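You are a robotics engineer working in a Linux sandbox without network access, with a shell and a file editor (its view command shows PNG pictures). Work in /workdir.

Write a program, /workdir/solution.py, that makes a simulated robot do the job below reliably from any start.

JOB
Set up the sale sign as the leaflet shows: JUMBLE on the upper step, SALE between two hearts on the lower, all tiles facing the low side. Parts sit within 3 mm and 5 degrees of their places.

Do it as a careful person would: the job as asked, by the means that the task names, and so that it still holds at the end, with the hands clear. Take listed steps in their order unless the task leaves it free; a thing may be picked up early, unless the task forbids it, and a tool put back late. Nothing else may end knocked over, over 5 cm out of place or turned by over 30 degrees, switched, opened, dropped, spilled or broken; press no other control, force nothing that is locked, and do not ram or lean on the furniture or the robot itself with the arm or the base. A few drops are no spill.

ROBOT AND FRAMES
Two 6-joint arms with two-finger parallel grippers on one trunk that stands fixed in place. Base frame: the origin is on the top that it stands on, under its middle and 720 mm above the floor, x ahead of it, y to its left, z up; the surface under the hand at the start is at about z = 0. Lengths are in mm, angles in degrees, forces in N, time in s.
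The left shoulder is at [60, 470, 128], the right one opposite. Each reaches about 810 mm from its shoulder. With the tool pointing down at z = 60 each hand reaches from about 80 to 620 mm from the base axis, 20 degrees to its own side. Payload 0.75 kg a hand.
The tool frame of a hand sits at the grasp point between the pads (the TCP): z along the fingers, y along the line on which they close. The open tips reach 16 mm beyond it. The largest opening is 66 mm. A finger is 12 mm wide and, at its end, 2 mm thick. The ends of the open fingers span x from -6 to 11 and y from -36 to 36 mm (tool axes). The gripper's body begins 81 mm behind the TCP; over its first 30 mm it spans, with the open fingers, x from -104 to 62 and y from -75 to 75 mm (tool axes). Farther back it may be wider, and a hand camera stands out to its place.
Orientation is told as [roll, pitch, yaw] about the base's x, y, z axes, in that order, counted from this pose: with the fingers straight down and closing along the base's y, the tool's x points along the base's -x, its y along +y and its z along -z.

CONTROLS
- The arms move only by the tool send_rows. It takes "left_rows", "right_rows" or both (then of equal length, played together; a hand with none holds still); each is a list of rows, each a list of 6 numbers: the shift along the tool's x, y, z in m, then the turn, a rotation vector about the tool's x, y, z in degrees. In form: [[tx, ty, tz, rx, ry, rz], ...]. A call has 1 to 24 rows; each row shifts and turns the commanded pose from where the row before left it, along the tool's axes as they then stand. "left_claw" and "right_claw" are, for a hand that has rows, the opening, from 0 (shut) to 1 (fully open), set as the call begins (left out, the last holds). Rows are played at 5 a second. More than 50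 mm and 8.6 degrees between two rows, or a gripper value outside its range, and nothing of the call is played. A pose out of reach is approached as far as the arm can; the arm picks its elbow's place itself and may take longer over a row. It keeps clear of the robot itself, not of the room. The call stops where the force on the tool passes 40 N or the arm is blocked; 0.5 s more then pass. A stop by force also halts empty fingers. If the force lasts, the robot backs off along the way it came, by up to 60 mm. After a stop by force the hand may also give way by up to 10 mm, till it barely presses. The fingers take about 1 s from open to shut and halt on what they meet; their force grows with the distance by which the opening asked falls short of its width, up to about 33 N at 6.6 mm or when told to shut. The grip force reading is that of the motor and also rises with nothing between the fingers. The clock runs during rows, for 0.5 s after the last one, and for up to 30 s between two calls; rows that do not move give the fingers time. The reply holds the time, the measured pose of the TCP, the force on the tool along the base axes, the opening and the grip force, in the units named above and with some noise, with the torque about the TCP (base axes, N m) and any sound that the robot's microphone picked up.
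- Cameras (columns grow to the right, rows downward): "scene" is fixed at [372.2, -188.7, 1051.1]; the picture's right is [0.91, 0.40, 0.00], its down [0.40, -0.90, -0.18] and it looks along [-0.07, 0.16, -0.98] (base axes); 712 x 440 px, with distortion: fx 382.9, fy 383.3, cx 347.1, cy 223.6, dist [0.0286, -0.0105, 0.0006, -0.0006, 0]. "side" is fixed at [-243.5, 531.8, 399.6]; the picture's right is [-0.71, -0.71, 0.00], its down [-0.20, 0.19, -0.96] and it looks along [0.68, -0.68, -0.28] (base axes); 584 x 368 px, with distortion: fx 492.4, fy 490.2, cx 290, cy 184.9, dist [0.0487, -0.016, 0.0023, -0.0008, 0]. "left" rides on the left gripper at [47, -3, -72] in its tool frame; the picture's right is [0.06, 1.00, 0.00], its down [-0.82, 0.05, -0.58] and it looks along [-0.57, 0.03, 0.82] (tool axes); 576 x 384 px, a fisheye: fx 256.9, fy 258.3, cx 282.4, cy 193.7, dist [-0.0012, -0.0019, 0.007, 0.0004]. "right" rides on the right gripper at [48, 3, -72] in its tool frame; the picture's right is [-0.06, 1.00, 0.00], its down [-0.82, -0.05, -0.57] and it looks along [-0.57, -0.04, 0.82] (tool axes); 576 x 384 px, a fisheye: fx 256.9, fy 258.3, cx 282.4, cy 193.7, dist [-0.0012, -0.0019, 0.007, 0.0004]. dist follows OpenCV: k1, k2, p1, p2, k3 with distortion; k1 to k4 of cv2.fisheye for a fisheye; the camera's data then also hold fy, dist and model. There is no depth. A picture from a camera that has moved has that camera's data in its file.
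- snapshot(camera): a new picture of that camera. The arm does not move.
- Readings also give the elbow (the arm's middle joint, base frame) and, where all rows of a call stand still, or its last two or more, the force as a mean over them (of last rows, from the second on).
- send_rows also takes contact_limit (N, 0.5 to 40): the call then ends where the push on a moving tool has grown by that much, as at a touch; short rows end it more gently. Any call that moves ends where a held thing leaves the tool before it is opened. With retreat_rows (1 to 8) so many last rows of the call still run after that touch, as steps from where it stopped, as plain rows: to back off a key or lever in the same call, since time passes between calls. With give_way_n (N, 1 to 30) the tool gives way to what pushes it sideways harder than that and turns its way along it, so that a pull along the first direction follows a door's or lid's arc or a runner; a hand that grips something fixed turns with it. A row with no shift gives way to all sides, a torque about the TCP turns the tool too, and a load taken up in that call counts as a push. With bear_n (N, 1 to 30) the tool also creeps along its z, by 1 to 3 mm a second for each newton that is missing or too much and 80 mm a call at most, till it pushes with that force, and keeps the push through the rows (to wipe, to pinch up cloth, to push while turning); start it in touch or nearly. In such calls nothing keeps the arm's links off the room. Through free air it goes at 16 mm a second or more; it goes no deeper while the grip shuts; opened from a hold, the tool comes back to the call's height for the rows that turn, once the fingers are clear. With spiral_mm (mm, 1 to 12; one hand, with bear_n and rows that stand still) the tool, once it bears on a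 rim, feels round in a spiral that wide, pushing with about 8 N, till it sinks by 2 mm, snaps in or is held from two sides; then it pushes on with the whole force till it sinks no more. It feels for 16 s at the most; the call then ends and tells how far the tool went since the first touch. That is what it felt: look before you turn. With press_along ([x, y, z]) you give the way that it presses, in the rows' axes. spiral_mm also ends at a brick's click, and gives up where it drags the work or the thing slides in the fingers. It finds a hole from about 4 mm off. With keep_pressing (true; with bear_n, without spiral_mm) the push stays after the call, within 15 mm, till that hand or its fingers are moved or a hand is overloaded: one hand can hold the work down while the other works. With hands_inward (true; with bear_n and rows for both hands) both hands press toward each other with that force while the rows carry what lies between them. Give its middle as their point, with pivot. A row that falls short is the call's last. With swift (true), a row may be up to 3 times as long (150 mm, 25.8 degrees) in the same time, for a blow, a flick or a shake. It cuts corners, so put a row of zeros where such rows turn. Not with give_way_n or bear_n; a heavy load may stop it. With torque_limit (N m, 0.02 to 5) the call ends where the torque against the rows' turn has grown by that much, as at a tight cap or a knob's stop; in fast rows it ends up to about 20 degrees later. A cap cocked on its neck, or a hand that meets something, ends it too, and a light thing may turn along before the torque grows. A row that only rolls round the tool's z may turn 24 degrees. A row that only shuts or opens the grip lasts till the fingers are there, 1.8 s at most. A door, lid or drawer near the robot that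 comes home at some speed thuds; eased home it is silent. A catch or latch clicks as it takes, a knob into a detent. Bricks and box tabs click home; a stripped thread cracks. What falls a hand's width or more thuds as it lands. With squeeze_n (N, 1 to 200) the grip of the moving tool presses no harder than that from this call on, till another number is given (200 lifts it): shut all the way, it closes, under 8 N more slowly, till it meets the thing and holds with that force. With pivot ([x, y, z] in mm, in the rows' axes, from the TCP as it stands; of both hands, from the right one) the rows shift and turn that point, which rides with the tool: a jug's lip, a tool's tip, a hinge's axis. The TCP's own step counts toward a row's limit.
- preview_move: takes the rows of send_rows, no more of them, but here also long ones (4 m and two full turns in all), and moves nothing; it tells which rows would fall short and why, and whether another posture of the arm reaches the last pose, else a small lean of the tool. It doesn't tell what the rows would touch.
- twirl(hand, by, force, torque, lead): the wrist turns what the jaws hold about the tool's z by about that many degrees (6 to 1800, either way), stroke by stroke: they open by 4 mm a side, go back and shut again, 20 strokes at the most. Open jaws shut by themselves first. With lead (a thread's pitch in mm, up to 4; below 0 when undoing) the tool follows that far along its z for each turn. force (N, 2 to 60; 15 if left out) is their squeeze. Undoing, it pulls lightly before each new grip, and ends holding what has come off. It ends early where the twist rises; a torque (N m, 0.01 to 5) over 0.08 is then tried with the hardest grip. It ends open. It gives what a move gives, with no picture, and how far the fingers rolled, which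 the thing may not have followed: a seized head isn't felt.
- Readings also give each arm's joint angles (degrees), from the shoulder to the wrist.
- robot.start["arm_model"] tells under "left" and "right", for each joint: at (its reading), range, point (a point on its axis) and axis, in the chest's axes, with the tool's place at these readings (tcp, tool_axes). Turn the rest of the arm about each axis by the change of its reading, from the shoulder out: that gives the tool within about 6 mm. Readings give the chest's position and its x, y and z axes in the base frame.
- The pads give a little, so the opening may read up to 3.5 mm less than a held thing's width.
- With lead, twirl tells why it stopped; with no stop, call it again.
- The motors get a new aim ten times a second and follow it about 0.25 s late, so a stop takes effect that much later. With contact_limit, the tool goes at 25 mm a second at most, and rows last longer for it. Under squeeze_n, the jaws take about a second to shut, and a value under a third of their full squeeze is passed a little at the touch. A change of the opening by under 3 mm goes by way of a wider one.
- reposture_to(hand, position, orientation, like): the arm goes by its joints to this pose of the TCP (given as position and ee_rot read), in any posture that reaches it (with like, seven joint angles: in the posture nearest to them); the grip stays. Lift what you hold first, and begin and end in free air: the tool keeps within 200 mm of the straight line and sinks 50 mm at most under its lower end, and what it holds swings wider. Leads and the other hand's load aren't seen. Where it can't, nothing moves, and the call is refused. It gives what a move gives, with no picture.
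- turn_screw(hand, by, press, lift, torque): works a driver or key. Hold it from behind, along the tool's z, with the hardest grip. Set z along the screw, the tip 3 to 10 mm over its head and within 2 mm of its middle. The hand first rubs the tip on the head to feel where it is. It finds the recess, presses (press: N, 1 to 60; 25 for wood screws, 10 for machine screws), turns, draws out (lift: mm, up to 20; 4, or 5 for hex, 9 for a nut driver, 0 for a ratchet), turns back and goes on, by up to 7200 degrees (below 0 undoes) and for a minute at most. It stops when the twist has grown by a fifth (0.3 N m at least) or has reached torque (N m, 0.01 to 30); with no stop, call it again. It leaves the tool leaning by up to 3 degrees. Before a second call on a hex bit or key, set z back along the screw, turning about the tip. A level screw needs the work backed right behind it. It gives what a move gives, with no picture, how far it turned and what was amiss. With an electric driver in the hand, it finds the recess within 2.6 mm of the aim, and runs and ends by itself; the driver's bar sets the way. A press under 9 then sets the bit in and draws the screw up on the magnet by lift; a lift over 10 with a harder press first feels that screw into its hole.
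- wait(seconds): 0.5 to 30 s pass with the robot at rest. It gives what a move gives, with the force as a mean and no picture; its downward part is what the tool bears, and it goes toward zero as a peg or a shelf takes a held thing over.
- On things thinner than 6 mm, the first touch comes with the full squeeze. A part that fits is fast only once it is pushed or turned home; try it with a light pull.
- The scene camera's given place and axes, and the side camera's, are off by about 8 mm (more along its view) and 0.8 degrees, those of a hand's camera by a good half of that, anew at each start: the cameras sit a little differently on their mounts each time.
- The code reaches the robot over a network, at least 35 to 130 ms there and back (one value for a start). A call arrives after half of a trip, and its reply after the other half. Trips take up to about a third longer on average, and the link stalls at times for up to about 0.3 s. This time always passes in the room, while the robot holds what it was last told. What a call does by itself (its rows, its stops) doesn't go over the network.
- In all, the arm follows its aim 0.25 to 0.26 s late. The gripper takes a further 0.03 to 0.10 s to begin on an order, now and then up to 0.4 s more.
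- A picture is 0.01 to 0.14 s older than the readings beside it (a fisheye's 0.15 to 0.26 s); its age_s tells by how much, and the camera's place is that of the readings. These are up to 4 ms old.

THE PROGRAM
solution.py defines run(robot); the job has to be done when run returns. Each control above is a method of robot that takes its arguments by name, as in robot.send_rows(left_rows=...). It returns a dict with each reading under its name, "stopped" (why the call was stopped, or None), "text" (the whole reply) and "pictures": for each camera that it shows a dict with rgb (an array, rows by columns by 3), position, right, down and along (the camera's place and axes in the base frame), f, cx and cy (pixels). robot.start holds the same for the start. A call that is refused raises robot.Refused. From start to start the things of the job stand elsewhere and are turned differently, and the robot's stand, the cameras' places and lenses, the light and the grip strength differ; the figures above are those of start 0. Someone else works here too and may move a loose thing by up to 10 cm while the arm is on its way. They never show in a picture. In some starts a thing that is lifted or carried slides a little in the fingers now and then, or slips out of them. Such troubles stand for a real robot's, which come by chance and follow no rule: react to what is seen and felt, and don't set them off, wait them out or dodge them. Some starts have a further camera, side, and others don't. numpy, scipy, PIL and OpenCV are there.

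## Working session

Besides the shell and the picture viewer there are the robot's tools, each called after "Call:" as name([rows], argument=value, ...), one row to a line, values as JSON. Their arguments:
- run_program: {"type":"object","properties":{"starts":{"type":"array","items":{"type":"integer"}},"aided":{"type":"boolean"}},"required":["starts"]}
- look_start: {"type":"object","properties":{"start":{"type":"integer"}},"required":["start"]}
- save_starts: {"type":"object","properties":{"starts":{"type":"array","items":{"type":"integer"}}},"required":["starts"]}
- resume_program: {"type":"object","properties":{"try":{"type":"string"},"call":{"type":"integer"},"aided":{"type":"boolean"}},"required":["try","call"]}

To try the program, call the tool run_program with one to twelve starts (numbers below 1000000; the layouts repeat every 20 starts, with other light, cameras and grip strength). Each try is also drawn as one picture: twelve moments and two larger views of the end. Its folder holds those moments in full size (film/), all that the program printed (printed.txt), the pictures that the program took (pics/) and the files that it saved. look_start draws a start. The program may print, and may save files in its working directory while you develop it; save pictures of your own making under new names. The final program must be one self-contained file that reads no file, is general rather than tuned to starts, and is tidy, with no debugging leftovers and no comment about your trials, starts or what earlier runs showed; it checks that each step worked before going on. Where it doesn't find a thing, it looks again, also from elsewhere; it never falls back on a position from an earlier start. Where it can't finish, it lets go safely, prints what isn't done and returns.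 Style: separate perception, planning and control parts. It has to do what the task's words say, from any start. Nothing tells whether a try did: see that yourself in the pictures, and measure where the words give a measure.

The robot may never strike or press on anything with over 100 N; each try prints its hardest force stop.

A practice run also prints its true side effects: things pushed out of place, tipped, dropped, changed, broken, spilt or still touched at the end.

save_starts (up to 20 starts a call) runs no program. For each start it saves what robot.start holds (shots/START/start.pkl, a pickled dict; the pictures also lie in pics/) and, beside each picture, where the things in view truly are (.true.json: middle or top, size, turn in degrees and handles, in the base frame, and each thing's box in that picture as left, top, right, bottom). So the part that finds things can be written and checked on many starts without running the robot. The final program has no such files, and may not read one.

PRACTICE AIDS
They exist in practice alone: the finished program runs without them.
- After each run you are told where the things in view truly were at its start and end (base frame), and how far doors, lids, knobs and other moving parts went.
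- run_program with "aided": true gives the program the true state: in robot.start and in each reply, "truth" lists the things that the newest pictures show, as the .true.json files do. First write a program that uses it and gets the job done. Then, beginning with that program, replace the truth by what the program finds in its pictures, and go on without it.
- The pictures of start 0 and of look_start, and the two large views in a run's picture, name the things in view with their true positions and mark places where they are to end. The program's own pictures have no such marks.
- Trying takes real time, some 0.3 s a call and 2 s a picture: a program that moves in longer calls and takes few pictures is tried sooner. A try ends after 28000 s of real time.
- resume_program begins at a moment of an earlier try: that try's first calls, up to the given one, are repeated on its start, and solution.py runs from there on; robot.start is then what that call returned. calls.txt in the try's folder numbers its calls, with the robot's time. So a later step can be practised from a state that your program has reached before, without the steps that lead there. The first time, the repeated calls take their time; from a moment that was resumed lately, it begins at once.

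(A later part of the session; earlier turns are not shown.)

```bash
cd /workdir && ls && wc -l src/*.py
```

```text
build.sh
dev
m1.png
m2.png
pics
runs
shots
solution.py
src
start0
    16 src/00_head.py
    95 src/10_geometry.py
   235 src/20_model.py
   236 src/30_vision.py
   150 src/35_stand.py
   278 src/37_tiles.py
    91 src/38_fallen.py
   303 src/39_scene.py
   306 src/50_plan.py
   111 src/60_control.py
   451 src/70_job.py
  2272 total
```

```bash
cd /workdir && cat src/00_head.py src/10_geometry.py src/20_model.py
```

```text
"""Sets up the JUMBLE SALE sign: twelve tiles go into the pockets of a stepped stand.

The arms' readings are off by millimetres and degrees, so every grasp and every insertion is
aimed by the hand camera, which sees tile, fingers and pocket in one picture.

Parts: geometry, things and arm model, perception, planning, control, the job.
Lengths are in mm, angles in degrees; poses are 4 x 4 matrices.
"""
import itertools
from contextlib import suppress
from dataclasses import dataclass, field, replace

import cv2
import numpy as np
from scipy.optimize import least_squares
from scipy.spatial.transform import Rotation
# ======================================================================================
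# Geometry
# ======================================================================================

inverse = np.linalg.inv


def frame(position=(0, 0, 0), rotation=np.eye(3)):
    """Pose(s) from position(s) and rotation matrices."""
    position, rotation = np.asarray(position, float), np.asarray(rotation, float)
    pose = np.zeros(np.broadcast_shapes(position.shape[:-1], rotation.shape[:-2]) + (4, 4))
    pose[..., :3, :3], pose[..., :3, 3], pose[..., 3, 3] = rotation, position, 1
    return pose


def turn(axis, angle):
    """Rotation matrices about the x (0), y (1) or z (2) axis."""
    angle = np.radians(angle)
    i, j = (axis + 1) % 3, (axis + 2) % 3
    matrix = np.zeros(np.shape(angle) + (3, 3))
    matrix[..., axis, axis] = 1
    matrix[..., i, i] = matrix[..., j, j] = np.cos(angle)
    matrix[..., j, i], matrix[..., i, j] = np.sin(angle), -np.sin(angle)
    return matrix


def twist(vector):
    """Pose(s) from a shift and a rotation vector."""
    vector = np.asarray(vector, float)
    return frame(vector[..., :3], Rotation.from_rotvec(vector[..., 3:], degrees=True).as_matrix())


def untwist(pose):
    rotation = Rotation.from_matrix(pose[..., :3, :3]).as_rotvec(degrees=True)
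    return np.concatenate([pose[..., :3, 3], rotation], -1)


def place(pose, points):
    """The points (n x 3), carried by the pose(s)."""
    return points @ np.swapaxes(pose[..., :3, :3], -1, -2) + pose[..., None, :3, 3]


def raised(pose, height):
    return frame((0, 0, height)) @ pose


def unit(vectors):
    return vectors / (np.linalg.norm(vectors, axis=-1, keepdims=True) + 1e-9)


def distance(first, second):
    return float(np.linalg.norm(first[:3, 3] - second[:3, 3]))


def angle_between(first, second):
    return float(np.linalg.norm(untwist(inverse(first) @ second)[3:]))


def is_near(first, second, shift, angle):
    return distance(first, second) < shift and angle_between(first, second) < angle


def heading(vector):
    return float(np.degrees(np.arctan2(vector[1], vector[0])))


def righting(direction):
    """The least rotation that makes a direction, which points upward, vertical."""
    axis = np.cross(direction, [0, 0, 1])
    return Rotation.from_rotvec(unit(axis) * np.arcsin(np.linalg.norm(axis))).as_matrix()


@dataclass
class Box:
    pose: np.ndarray
    half: np.ndarray

    def clearance(self, points):
        """Distance of each point from the box; negative inside."""
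        beyond = np.abs(place(inverse(self.pose), points)) - self.half
        return np.linalg.norm(np.maximum(beyond, 0), axis=-1) + np.minimum(beyond.max(-1), 0)

    def hides(self, eye, points, margin=0.0):
        """Which of the points the box, grown by the margin, hides from the eye."""
        into_box = inverse(self.pose)
        start = place(into_box, eye[None])
        run = place(into_box, points) - start
        run = np.where(np.abs(run) < 1e-9, 1e-9, run)
        near, far = (-self.half - margin - start) / run, (self.half + margin - start) / run
        enter, leave = np.minimum(near, far).max(-1), np.maximum(near, far).min(-1)
        return (enter < leave) & (enter < 1) & (leave > 0)


def hidden_by(boxes, eye, points, margin=0.0):
    return np.any([np.zeros(len(points), bool), *(box.hides(eye, points, margin) for box in boxes)], 0)
# ======================================================================================
# The things and the arms
# ======================================================================================

BOARD_TOP = 12.0
BOARD_HALF = np.array([190.0, 380.0])

# A tile's axes: x from its face to its back, y to the reader's left, z to its top.
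TILE_HALF = np.array([9.0, 21.0, 30.0])

# The stand's axes: x from the low side to the high side, y to the reader's left, z = 0 on the table.
STAND_HALF = np.array([47.3, 154.0])
RISER_X = 7.9
POCKET_PITCH = 48.0
POCKET_HALF_WIDTH = 21.7
POCKET_DEPTH = 14.0


@dataclass(frozen=True)
class Step:
    name: str
    pocket_x: float
    pocket_half_thickness: float
    top: float
    from_x: float
    to_x: float


UPPER = Step("upper", 27.5, 10.2, 90.0, RISER_X, STAND_HALF[0])
LOWER = Step("lower", -28.6, 9.75, 39.9, -STAND_HALF[0], RISER_X)


@dataclass(frozen=True)
class Pocket:
    step: Step
    index: int
    letter: str
    colour: str

    def __str__(self):
        return f"{self.letter} in pocket {self.index + 1} of the {self.step.name} step"

    @property
    def mouth(self):
        """The middle of the opening, in the stand's frame."""
        return np.array([self.step.pocket_x, (2.5 - self.index) * POCKET_PITCH, self.step.top])

    @property
    def seat(self):
        """The pose of a tile that is home, in the stand's frame."""
        return frame(self.mouth + [0, 0, TILE_HALF[2] - POCKET_DEPTH])


COLOUR_OF = {"J": "red", "U": "orange", "M": "yellow", "B": "green", "L": "blue", "E": "purple",
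             "S": "teal", "A": "pink", "heart": "white"}

# In the order of the leaflet's steps.
POCKETS = [Pocket(step, index, letter, COLOUR_OF[letter])
           for step, letters in ((UPPER, "JUMBLE"), (LOWER, ["heart", *"SALE", "heart"]))
           for index, letter in enumerate(letters)]


STAND_FOOT = BOARD_TOP + 1.6      # where its sides seem to end
STAND_SECTION = np.array([(x, 0, z) for x, z in (
    (LOWER.from_x, STAND_FOOT), (LOWER.from_x, LOWER.top), (RISER_X, LOWER.top), (RISER_X, UPPER.top),
    (UPPER.to_x, UPPER.top), (UPPER.to_x, STAND_FOOT))])


def board_box(board):
    return Box(raised(board, BOARD_TOP / 2), np.append(BOARD_HALF, BOARD_TOP / 2))


def stand_boxes(stand, margin=0.0):
    return [Box(stand @ frame(((step.from_x + step.to_x) / 2, 0, (step.top + BOARD_TOP) / 2)),
                np.array([(step.to_x - step.from_x) / 2, STAND_HALF[1], (step.top - BOARD_TOP) / 2]) + margin)
            for step in (UPPER, LOWER)]


FULL_OPENING = 66.0
TOOL_DOWN = np.diag([-1.0, 1.0, -1.0])
MOUNT_SPREAD = np.array([3, 3, 6, 0.8, 0.8, 0.8])     # of a hand camera's given pose, in its own axes

# The lines of a finger that the hand camera sees against the background, in tool axes with y
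# counted outward from the jaw: start, end, and the way into the finger.
FINGER_LINES = np.array([[[8.68, 2.57, 16.0], [14.97, 15.57, -15.0], [-1, 0, -1]],
                         [[8.0, -0.24, 16.88], [-1.0, 0.02, 16.7], [0, 1, 0]],
                         [[-1.54, 0.04, 16.0], [-16.26, 4.03, -25.0], [0, 1, 0]]])


# A finger's cross sections: z, x from, x to, thickness. Then the gripper's body: lower and upper corners.
FINGER_SECTIONS = np.array([[-81, -32, 32, 25], [-55, -30, 38, 25], [-35, -22, 25, 22], [-15, -13, 15, 15.6],
                            [16.5, -1.5, 8.7, 2.6]])
HAND_BLOCKS = np.array([[[-32, -75, -111], [32, 75, -81]], [[30, -20, -100], [66, 20, -58]],
                        [[-104, -38, -125], [-30, 38, -84]], [[-50, -50, -230], [50, 50, -111]]])


def surface_points(low, high, spacing=15):
    """Points on the faces of a box."""
    axes = [np.linspace(a, b, int(np.ceil((b - a) / spacing)) + 1) for a, b in zip(low, high)]
    grid = np.stack(np.meshgrid(*axes), -1).reshape(-1, 3)
    return grid[(np.isclose(grid, low) | np.isclose(grid, high)).any(1)]


BODY_POINTS = np.vstack([surface_points(low, high, 18 if high[2] > -100 else 40) for low, high in HAND_BLOCKS])
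TILE_POINTS = surface_points(-TILE_HALF, TILE_HALF, 12)


def hand_points(opening):
    """Points on the outside of the gripper, in tool axes."""
    points = [BODY_POINTS]
    for z in np.linspace(FINGER_SECTIONS[0, 0], FINGER_SECTIONS[-1, 0], 12):
        start, end, thickness = (np.interp(z, FINGER_SECTIONS[:, 0], column) for column in FINGER_SECTIONS.T[1:])
        across = [side * (opening / 2 + out) for side in (-1, 1) for out in (0, thickness)]
        points.append(list(itertools.product(np.linspace(start, end, 2 + int((end - start) / 20)), across, [z])))
    return np.vstack(points)


def tool_reading(reply, hand):
    rotation = Rotation.from_euler("xyz", reply[f"{hand}_ee_rot"], degrees=True).as_matrix()
    return frame(reply[f"{hand}_position"], rotation @ TOOL_DOWN)


class Kinematics:
    """The arm as its readings tell it: six joints, the last three meeting in the wrist."""

    def __init__(self, start, hand):
        model = start["arm_model"][hand]
        shoulder, elbow, wrist = (np.array(model["point"][i]) for i in (1, 3, 5))
        self.shoulder = shoulder + start["chest position"]
        self.sense = float(np.sign(model["axis"][0][2]))
        at = np.delete(model["at"], 2)
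        self.upper_arm = (turn(2, self.sense * at[0]) @ turn(1, at[1])).T @ (elbow - shoulder) * [1, 0, 1]
        self.forearm = np.linalg.norm(wrist - elbow)
        self.hand = np.linalg.norm(model["tcp"] - wrist)

    def tool(self, joints):
        q = np.moveaxis(np.asarray(joints, float), -1, 0)
        swing = turn(2, self.sense * q[0])
        forearm = swing @ turn(1, q[1] + q[2])
        tool = forearm @ turn(2, self.sense * q[3]) @ turn(1, q[4]) @ turn(2, self.sense * q[5])
        elbow = self.shoulder + swing @ turn(1, q[1]) @ self.upper_arm
        return frame(elbow + forearm[..., 2] * self.forearm + tool[..., 2] * self.hand, tool)

    def joints(self, tool):
        """Elbow-up joint angles for the pose(s); NaN where the wrist is out of reach."""
        wrist = tool[..., :3, 3] - tool[..., :3, 2] * self.hand - self.shoulder
        span, upper, fore = np.linalg.norm(wrist, axis=-1), np.linalg.norm(self.upper_arm), self.forearm
        with np.errstate(invalid="ignore"):
            lean = np.degrees(np.arccos(wrist[..., 2] / span))
            at_shoulder = np.degrees(np.arccos((upper ** 2 + span ** 2 - fore ** 2) / (2 * upper * span)))
            at_wrist = np.degrees(np.arccos((fore ** 2 + span ** 2 - upper ** 2) / (2 * fore * span)))
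        swing = np.degrees(np.arctan2(wrist[..., 1], wrist[..., 0]))
        shoulder = lean - at_shoulder - heading(self.upper_arm[[2, 0]])
        rest = np.swapaxes(turn(2, swing) @ turn(1, lean + at_wrist), -1, -2) @ tool[..., :3, :3]
        roll = np.degrees(np.arctan2(rest[..., 1, 2], rest[..., 0, 2]))
        bend = np.degrees(np.arccos(np.clip(rest[..., 2, 2], -1, 1)))
        spin = np.degrees(np.arctan2(rest[..., 2, 1], -rest[..., 2, 0]))
        return np.stack([self.sense * swing, shoulder, lean + at_wrist - shoulder,
                         self.sense * roll, bend, self.sense * spin], -1)


class Calibration:
    """Where tool and camera truly are at given joint readings, learnt from what the camera sees.

    The unknowns are the joints' zero errors, the pose of the arm's foot, the camera's mount, and
    how far the anchor (the stand, where it was first seen) is shifted and turned on the table.
    """

    PRIOR = np.array([2, 1.5, 1.5, 4, 2.5, 2.5, 6, 6, 5, 0.8, 1.0, 1.5, *MOUNT_SPREAD, 8, 8, 3])
    MODEL_NOISE = np.array([0.4, 0.4, 0.4, 0.1, 0.1, 0.1])

    def __init__(self, kinematics, given_mount):
        self.kinematics, self.given_mount = kinematics, given_mount
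        self.foot = frame(kinematics.shoulder * [1, 1, 0])
        self.anchor = frame((350, 0, 0))
        self.sightings = []
        self.mount_sighting = None
        self.adopt(np.zeros(len(self.PRIOR)))
        self.covariance = np.diag(self.PRIOR ** 2)

    def adopt(self, unknowns):
        self.unknowns = unknowns
        self.zero_errors, self.base, self.mount = self.unpack(unknowns)

    def unpack(self, unknowns):
        slip = self.anchor @ frame((*unknowns[18:20], 0), turn(2, unknowns[20])) @ inverse(self.anchor)
        return (unknowns[:6], slip @ self.foot @ twist(unknowns[6:12]) @ inverse(self.foot),
                self.given_mount @ twist(unknowns[12:18]))

    def tool(self, joints):
        return self.base @ self.kinematics.tool(joints + self.zero_errors)

    def camera(self, joints, unknowns=None):
        zero_errors, base, mount = self.unpack(self.unknowns if unknowns is None else unknowns)
        return base @ self.kinematics.tool(joints + zero_errors) @ mount

    def joints(self, tool):
        return self.kinematics.joints(inverse(self.base) @ tool) - self.zero_errors

    def camera_covariance(self, joints):
        """Of the camera's pose, in its own axes."""
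        back = inverse(self.camera(joints))
        slopes = np.array([untwist(back @ self.camera(joints, self.unknowns + 0.01 * step)) / 0.01
                           for step in np.eye(len(self.PRIOR))]).T
        return slopes @ self.covariance @ slopes.T + np.diag(self.MODEL_NOISE ** 2)

    def learn_mount(self, mount, covariance):
        self.mount_sighting = (inverse(mount), self.weights(covariance))
        self.solve()

    def learn_camera(self, joints, camera, covariance):
        weights = self.weights(covariance + np.diag(self.MODEL_NOISE ** 2))
        self.sightings.append((joints, inverse(camera), weights))
        self.solve()

    @staticmethod
    def weights(covariance):
        return inverse(np.linalg.cholesky(covariance))

    def solve(self):
        if self.sightings:
            joints, seen, weights = (np.array(column) for column in zip(*self.sightings))

        def misfit(unknowns):
            parts = [unknowns / self.PRIOR]
            if self.mount_sighting:
                parts.append(self.mount_sighting[1] @ untwist(self.mount_sighting[0] @ self.unpack(unknowns)[2]))
            if self.sightings:
                errors = untwist(seen @ self.camera(joints, unknowns))
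                parts.append((weights @ errors[..., None]).ravel())
            return np.concatenate(parts)

        result = least_squares(misfit, self.unknowns, loss="soft_l1", f_scale=2.5, xtol=1e-4, max_nfev=12)
        self.adopt(result.x)
        self.covariance = inverse(result.jac.T @ result.jac + np.diag(0.01 / self.PRIOR ** 2))
```

```bash
cd /workdir && cat src/30_vision.py src/35_stand.py
```

```text
# ======================================================================================
# Perception: pictures and fitting a model's edges to them
# ======================================================================================

def sample(image, pixels):
    """The image at the pixels (... x 2), interpolated; zero outside of it."""
    flat = pixels.reshape(-1, 2).astype(np.float32)
    padded = np.zeros((len(flat) // 1000 * 1000 + 1000, 2), np.float32)
    padded[:len(flat)] = flat
    values = cv2.remap(image, padded.reshape(-1, 1000, 2), None, cv2.INTER_LINEAR, borderValue=0)
    return values.reshape(-1, *image.shape[2:])[:len(flat)].reshape(*pixels.shape[:-1], *image.shape[2:])


def blurred(image, sigma):
    return cv2.GaussianBlur(image, (0, 0), sigma)


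class Picture:
    """One picture, with its lens and the best known pose of its camera."""

    FISHEYE_FIELD = 1.09

    def __init__(self, data):
        self.rgb = np.asarray(data["rgb"], np.float32)
        axes = np.array([data["right"], data["down"], data["along"]], float).T
        self.pose = frame(data["position"], Rotation.from_matrix(axes).as_matrix())
        self.joints = None      # of the arm that carries the camera
        self.stand = None       # the stand's pose as this picture shows it, if it does
        self.focal = np.array([data["f"], data.get("fy", data["f"])], float)
        self.centre = np.array([data["cx"], data["cy"]], float)
        self.lens = np.zeros(5)
        self.lens[:len(data.get("dist", ()))] = data.get("dist", ())
        self.fisheye = data.get("model") == "fisheye"
        self.clear = np.zeros(self.rgb.shape[:2], np.float32)
        self.clear[2:-2, 2:-2] = 1
        if self.fisheye:
            self.clear[np.linalg.norm((self.grid() - self.centre) / self.focal, axis=-1) > self.FISHEYE_FIELD] = 0

    @property
    def eye(self):
        return self.pose[:3, 3]

    def grid(self):
        rows, columns = np.indices(self.rgb.shape[:2])
        return np.stack([columns, rows], -1).astype(np.float32)

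    def project(self, points):
        """Pixels of points that are given in the camera's axes."""
        k, x, y, z = self.lens, points[..., 0], points[..., 1], points[..., 2]
        if self.fisheye:
            radius = np.hypot(x, y) + 1e-9
            angle = np.arctan2(radius, z)
            square = np.minimum(angle * angle, 2.0)
            scale = angle * (1 + square * (k[0] + square * (k[1] + square * (k[2] + square * k[3])))) / radius
            return points[..., :2] * scale[..., None] * self.focal + self.centre
        x, y = x / np.maximum(z, 1), y / np.maximum(z, 1)
        square = np.minimum(x * x + y * y, 2.0)
        scale = 1 + square * (k[0] + square * (k[1] + square * k[4]))
        return np.stack([x * scale + 2 * k[2] * x * y + k[3] * (square + 2 * x * x),
                         y * scale + k[2] * (square + 2 * y * y) + 2 * k[3] * x * y], -1) * self.focal + self.centre

    def pixels(self, points):
        """Pixels of points that are given in the world."""
        return self.project(place(inverse(self.pose), points))

    def ground(self, pixels, height):
        """The points at that height which the pixels show."""
        wanted = (pixels - self.centre) / self.focal
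        aim = wanted.copy()
        for _ in range(5):
            angle = np.linalg.norm(aim, axis=-1, keepdims=True) + 1e-9
            forward = np.cos(angle) if self.fisheye else np.ones_like(angle)
            rays = np.concatenate([aim * np.sin(angle) / angle if self.fisheye else aim, forward], -1)
            aim = aim + wanted - (self.project(rays * 1000) - self.centre) / self.focal
        rays = rays @ self.pose[:3, :3].T
        return self.eye + rays * (height - self.eye[2]) / np.minimum(rays[..., 2:], -0.02)

    def middle(self):
        """The point on the board round which a hand camera sees best."""
        return self.ground(self.centre[None] * [1, 0.6], BOARD_TOP + TILE_HALF[2])[0]

    def shows(self, points, boxes=(), margin=0.0):
        """Which points of the world are in the clear part of the picture and behind none of the boxes."""
        return (sample(self.clear, self.pixels(points)) > 0.99) & ~hidden_by(boxes, self.eye, points, margin)

    def mask_fingers(self, mount, opening):
        """Takes the fingers, and all that lies below them in the picture, out of the clear part."""
        fingers = np.zeros(self.clear.shape, np.uint8)
        outer, inner = FINGER_LINES[0, :2], FINGER_LINES[2, :2]
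        along = np.linspace(0, 1, 8)[:, None]
        outline = np.vstack([outer[0] + (outer[1] - outer[0]) * along[::-1] * (1.1 + opening / 110),
                             inner[0] + (inner[1] - inner[0]) * along * 2.4])
        for side in (-1, 1):
            pixels = self.project(place(inverse(mount), (outline + [0, opening / 2, 0]) * [1, side, 1]))
            border = self.centre[0] + side * 500
            closing = [[pixels[-1, 0], 900], [border, 900], [border, pixels[0, 1] + 10]]
            cv2.fillPoly(fingers, [np.round(np.vstack([pixels, closing])).astype(np.int32)], 1)
        self.clear[cv2.dilate(fingers, np.ones((7, 7), np.uint8)) > 0] = 0


@dataclass
class Edges:
    """Points on a model's edges. Where `brighter` is set, the side that `inward` points to is the brighter."""
    points: np.ndarray
    tangents: np.ndarray
    inward: np.ndarray
    brighter: np.ndarray

    @classmethod
    def along(cls, lines):
        """From lines (start, end, inward, brighter, number of points)."""
        rows = [(np.add(start, np.subtract(end, start) * (i + 1) / (count + 1)), unit(np.subtract(end, start)),
                 inward, brighter) for start, end, inward, brighter, count in lines for i in range(count)]
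        return cls(*(np.array(column) for column in zip(*rows)))

    def only(self, chosen):
        return Edges(self.points[chosen], self.tangents[chosen], self.inward[chosen], self.brighter[chosen])

    def shifted(self, shift):
        return replace(self, points=self.points + shift)

    def __add__(self, other):
        return Edges(*(np.concatenate(pair) for pair in zip(vars(self).values(), vars(other).values())))


@dataclass
class Fit:
    pose: np.ndarray
    covariance: np.ndarray
    edges: Edges        # those in view
    gaps: np.ndarray    # pixels from each to the picture's edge; infinite where there is none

    @property
    def hits(self):
        return self.gaps < 0.9

    @property
    def matched(self):
        return int(self.hits.sum())

    @property
    def tried(self):
        return len(self.gaps)

    @property
    def share(self):
        return self.matched / max(self.tried, 1)


def find_edges(picture, pose, edges, reach):
    """Looks across each model edge for the step in the picture: its pixel, the normal, and if it is there."""
    pixels = picture.project(place(pose, edges.points))
    tangents = unit(picture.project(place(pose, edges.points + edges.tangents)) - pixels)
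    normals = tangents[:, ::-1] * [1, -1]
    inward = picture.project(place(pose, edges.points + edges.inward)) - pixels
    normals *= np.where((inward * normals).sum(1) < 0, -1, 1)[:, None]
    offsets = np.arange(-reach - 1.25, reach + 1.3, 0.5)
    across = pixels[:, None] + offsets[:, None] * normals[:, None]
    profile = np.mean([sample(picture.rgb, across + shift * tangents[:, None]) for shift in (-1.2, 0, 1.2)], 0)
    rise, offsets = profile[:, 3:] - profile[:, :-3], (offsets[3:] + offsets[:-3]) / 2
    strength = np.where(edges.brighter[:, None], rise.sum(2) / np.sqrt(3), np.linalg.norm(rise, axis=2))
    before, middle, after = strength[:, :-2], strength[:, 1:-1], strength[:, 2:]
    peaks = np.where((middle >= before) & (middle >= after), middle, 0)
    best = np.argmax(peaks * np.exp(-0.5 * (offsets[1:-1] / reach) ** 2), axis=1)
    rows = np.arange(len(best))
    before, middle, after = before[rows, best], middle[rows, best], after[rows, best]
    offset = offsets[best + 1] + 0.25 * np.clip((before - after) / (before - 2 * middle + after - 1e-6), -1, 1)
    outside, inside = (profile[rows, best + shift].sum(1) + 10 for shift in (0, 5))
    offset += GLARE * np.tanh(3 * np.log(inside / outside))
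    return pixels + offset[:, None] * normals, normals, peaks[rows, best] > FAINTEST_EDGE


GLARE = 0.27            # pixels by which a bright area seems to spread
FAINTEST_EDGE = 5.0     # grey levels
EDGE_NOISE = 0.9        # pixels; generous, since neighbouring points err alike


def fit_edges(picture, guess, edges_at, pivot, prior, reaches, expected=None):
    """Moves a model's pose (in the camera's axes) till its edges lie on those of the picture.

    edges_at(pose) gives the edges in view. The pose may differ from `expected` (else from the guess)
    by a twist in the pivot's frame with the covariance `prior`.
    """
    rest = inverse(pivot) @ (guess if expected is None else expected)
    change = untwist(inverse(pivot) @ guess @ inverse(rest))
    stiffness = inverse(prior)
    information = np.zeros((6, 6))
    for reach in reaches:
        edges = edges_at(pivot @ twist(change) @ rest)
        misses = np.full(len(edges.points), np.inf)
        if len(misses) < 6:
            break
        targets, normals, found = find_edges(picture, pivot @ twist(change) @ rest, edges, reach)
        for tolerance in (reach / 2, reach / 3, reach / 4, reach / 4):
            poses = pivot @ twist(change + np.vstack([np.zeros(6), 0.01 * np.eye(6)])) @ rest
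            gaps = ((picture.project(place(poses, edges.points)) - targets) * normals).sum(-1)
            slopes = (gaps[1:] - gaps[0]).T / 0.01
            weights = found / (1 + (gaps[0] / tolerance) ** 2) / EDGE_NOISE ** 2
            information = slopes.T @ (slopes * weights[:, None])
            change = change - np.linalg.solve(information + stiffness,
                                              slopes.T @ (weights * gaps[0]) + stiffness @ change)
        misses[found] = np.abs(gaps[0, found])
    return Fit(pivot @ twist(change) @ rest, inverse(information + 1e-3 * stiffness), edges, misses)


def search(score, starts, spread, rounds=6, count=300):
    """The best parameters near the starts (n x k), by random search that narrows round the leaders."""
    random = np.random.default_rng(0)
    tries = starts
    for _ in range(rounds):
        leaders = tries[np.argsort(-score(tries))[:12]]
        steps = random.normal(size=(count, len(spread))) @ spread
        tries = np.vstack([leaders, leaders[random.integers(0, len(leaders), count)] + steps])
        spread = spread * 0.62
    scores = score(tries)
    return tries[np.argmax(scores)], float(scores.max())


def see_mount(picture, given_mount, opening):
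    """The camera's pose on the hand, from the outline of the open fingers; with its covariance."""
    edges = Edges.along([((start + [0, opening / 2, 0]) * [1, side, 1], (end + [0, opening / 2, 0]) * [1, side, 1],
                          -inward * [1, side, 1], True, count)
                         for side in (-1, 1) for (start, end, inward), count in zip(FINGER_LINES, (16, 4, 16))])
    shade = np.log(blurred(picture.rgb.max(2), 1.5) + 10)

    def score(changes):
        poses = twist(changes) @ inverse(given_mount)
        outside, inside = (sample(shade, picture.project(place(poses, edges.points + side * edges.inward)))
                           for side in (1, -1))
        return np.tanh(2 * (outside - inside)).sum(-1)

    spread = np.diag(MOUNT_SPREAD)
    change, _ = search(score, np.random.default_rng(0).normal(size=(1500, 6)) @ spread, spread * 0.4)
    fit = fit_edges(picture, twist(change) @ inverse(given_mount), lambda pose: edges, np.eye(4), spread ** 2,
                    (4, 2, 2), expected=inverse(given_mount))
    return (inverse(fit.pose), fit.covariance) if fit.share > 0.6 else None
# ======================================================================================
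# Perception: the board and the stand
# ======================================================================================

def plan_view(picture, image, height, scale=4.0):
    """The image as seen from straight above, for things at that height; and each cell's x, y."""
    cells = np.stack(np.meshgrid(np.arange(0, 720, scale), np.arange(-700, 700, scale)), -1)
    pixels = picture.pixels(np.concatenate([cells, np.full_like(cells[..., :1], height)], -1))
    return sample(image * picture.clear, pixels), cells


def rectangle_response(view, half, yaw, rim, scale=4.0):
    """Mean of the view within a rectangle about each cell, less its mean in a rim round that."""
    size = int((np.linalg.norm(half) + rim) / scale)
    offsets = np.stack(np.meshgrid(*[np.arange(-size, size + 1) * scale] * 2), -1)
    beyond = (np.abs(offsets @ turn(2, yaw)[:2, :2]) - half).max(-1)
    inside, round_it = beyond < 0, (beyond >= 0) & (beyond < rim)
    return cv2.filter2D(view, -1, inside / inside.sum() - round_it / round_it.sum(), borderType=cv2.BORDER_CONSTANT)


def colourfulness(picture):
    """+1 for wood and paint, -1 for the board's cream and for grey, 0 for what is too dark to tell."""
    rgb = blurred(picture.rgb, 1.0) + 5
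    warmth, greenness = np.log(rgb[..., 0] / rgb[..., 2]), np.log(rgb[..., 1] ** 2 / rgb[..., 0] / rgb[..., 2])
    lit = (rgb.max(2) > 0.5 * np.median(rgb.max(2)[picture.clear > 0])) & (picture.clear > 0)
    chroma = np.hypot(warmth - np.percentile(warmth[lit], 15), greenness - np.median(greenness[lit]))
    return (np.clip((chroma - 0.25) / 0.12, -1, 1) * (rgb.max(2) > 30)).astype(np.float32)


def rough_stands(picture):
    """Wooden oblongs amid cream, the clearest first: poses good to some 20 mm and up to half a turn."""
    view, cells = plan_view(picture, colourfulness(picture), 55)
    yaws = np.arange(-90, 90, 3)
    responses = np.array([rectangle_response(view, STAND_HALF + 4, yaw, 25) for yaw in yaws])
    for _ in range(3):
        turned, row, column = np.unravel_index(responses.argmax(), responses.shape)
        if responses.max() > 0.4:
            yield frame((*cells[row, column], 0), turn(2, yaws[turned]))
        responses[:, np.linalg.norm(cells - cells[row, column], axis=-1) < 60] = 0


def board_under(pictures, stand):
    """The pose of the board's middle: it lies square to the stand, and its opposite edges show as two lines."""
    shifts, along = np.arange(-80, 81, 2.0), np.linspace(-0.85, 0.85, 60)
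    support = np.zeros((2, len(shifts)))
    for picture in pictures:
        image = np.dstack([np.log(picture.rgb + 10), 0.2 * colourfulness(picture)])
        for axis, side in itertools.product((0, 1), (-1, 1)):
            lines = np.full((2, len(shifts), len(along), 3), BOARD_TOP)
            lines[..., axis] = shifts[:, None] + side * (BOARD_HALF[axis] + np.reshape([-5, 7], (2, 1, 1)))
            lines[..., 1 - axis] = along * BOARD_HALF[1 - axis]
            points = place(stand, lines.reshape(-1, 3))
            seen = picture.shows(points, stand_boxes(stand), 12).reshape(lines.shape[:-1]).all(0)
            inside, outside = sample(image, picture.pixels(points)).reshape(*lines.shape[:-1], 4)
            steps = np.tanh(5 * (inside - outside)) * (seen & (inside[..., 3] < 0))[..., None]
            support[axis] += np.linalg.norm(steps.mean(1), axis=-1)
    return stand @ frame((*shifts[support.argmax(1)], 0))


def stand_edges(eye, filled):
    """The rims of the open pockets, the riser's top and the stand's outline, for an eye in the stand's frame."""
    end, along = STAND_HALF[1] * np.eye(3)[1], np.eye(3)[1]
    riser = np.array([RISER_X, 0, UPPER.top])
    lines = [(riser - end, riser + end, (1, 0, 0), True, 90)]
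    for pocket, side in itertools.product(POCKETS, (-1, 1)):
        if pocket not in filled:
            half = np.array([pocket.step.pocket_half_thickness, POCKET_HALF_WIDTH, 0])
            lines.append((*(pocket.mouth + half * [[side, -1, 0], [side, 1, 0]]), (side, 0, 0), True, 13))
            lines.append((*(pocket.mouth + half * [[-1, side, 0], [1, side, 0]]), (0, side, 0), True, 7))
    corners, following = STAND_SECTION, np.roll(STAND_SECTION, -1, axis=0)
    normals = np.cross(unit(following - corners), along)
    creases = [(corner + side * end, other + side * end, normal, side * along)
               for corner, other, normal in zip(corners, following, normals) for side in (-1, 1)]
    creases += [(corner - end, corner + end, normal, other)
                for corner, normal, other in zip(corners, normals, np.roll(normals, 1, axis=0)) if corner[0] != RISER_X]
    for start, finish, one, other in creases:
        if (one @ (eye - start)) * (other @ (eye - start)) < 0:
            lines.append((start, finish, -unit(one + other), False, int(np.linalg.norm(finish - start) / 3)))
    edges = Edges.along(lines)
    seated = [Box(pocket.seat, TILE_HALF + 2) for pocket in filled]
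    return edges.only(~hidden_by([*stand_boxes(np.eye(4), -0.05), *seated], eye, edges.points))


def seated_tile_edges(picture, pose, pocket, filled):
    """The edges in view of the tile in a pocket, in the frame of a stand at that pose (camera axes)."""
    edges = tile_outline(picture, pose @ pocket.seat).shifted(pocket.seat[:3, 3])
    boxes = [*stand_boxes(np.eye(4)), *(Box(other.seat, TILE_HALF) for other in filled if other != pocket)]
    return edges.only(~hidden_by(boxes, inverse(pose)[:3, 3], edges.points, 1.5))


def see_stand(picture, stand, prior, filled, boxes):
    """Fits the stand, expected at that pose and with tiles in the filled pockets, to the picture.

    prior is the covariance of the camera's pose relative to the stand; boxes may be in the way.
    The fit's pose is the stand's in the camera's axes.
    """
    expected = inverse(picture.pose) @ stand

    def thinned(edges, pose, near):
        ranges = np.linalg.norm(place(pose, edges.points), axis=1)
        return edges.only(np.arange(len(ranges)) * 0.618 % 1 < near / ranges)

    wood = thinned(stand_edges(inverse(expected)[:3, 3], filled), expected, 75)
    wood = wood.only(~hidden_by(boxes, picture.eye, place(stand, wood.points)))
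    shade = np.log(blurred(picture.rgb, 1.2) + 8)
    shade = np.dstack([shade[..., 0], shade[..., 0] - shade[..., 2], picture.clear])

    def score(changes):
        poses = twist(changes) @ expected
        on, off = (sample(shade, picture.project(place(poses, wood.points + shift * wood.inward)))
                   for shift in (2.2, -3))
        contrast = np.where(wood.brighter, on[..., 0] - off[..., 0], on[..., 1] - off[..., 1])
        surprise = (changes @ inverse(prior) * changes).sum(-1)
        return (np.tanh(2.5 * contrast) * on[..., 2] * off[..., 2]).sum(-1) - 0.15 * surprise

    spread = np.linalg.cholesky(prior).T
    count, rounds = (4000, 8) if np.trace(prior[3:, 3:]) > 2 else (400, 3)
    change, _ = search(score, np.random.default_rng(0).normal(size=(count, 6)) @ spread * 1.2, spread * 0.4, rounds)
    guess = twist(change) @ expected
    edges = thinned(stand_edges(inverse(guess)[:3, 3], filled), guess, 130)
    for pocket in filled:
        edges += thinned(seated_tile_edges(picture, guess, pocket, filled), guess, 80)

    def in_view(pose):
        return edges.only(picture.shows(place(picture.pose @ pose, edges.points), boxes, 1.5))

    return fit_edges(picture, guess, in_view, np.eye(4), prior, (4, 3, 2, 2), expected=expected)


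def crosswise_hits(fit):
    """The hits among the edges that run across the stand: only these tell its place lengthwise."""
    return fit.gaps[np.abs(fit.edges.tangents[:, 1]) < 0.5] < 1.3


def is_stand(fit, share=0.55):
    crosswise = crosswise_hits(fit)
    return fit.matched > 40 and fit.share > share and (len(crosswise) < 6 or crosswise.mean() > 0.5)


def is_no_stand(fit):
    """Whether the stand should show well and plainly isn't there."""
    crosswise = crosswise_hits(fit)
    return fit.tried > 60 and (fit.share < 0.33 or (len(crosswise) > 14 and crosswise.mean() < 0.25))


def slide_covariance(camera, stand, shift, angle):
    """What a slide of the stand on the board means for the camera's pose relative to it, in camera axes."""
    seen = inverse(camera) @ stand
    slides = untwist(seen @ twist(0.01 * np.eye(6)[[0, 1, 5]]) @ inverse(seen)) * 100 * [[shift], [shift], [angle]]
    return slides.T @ slides
```

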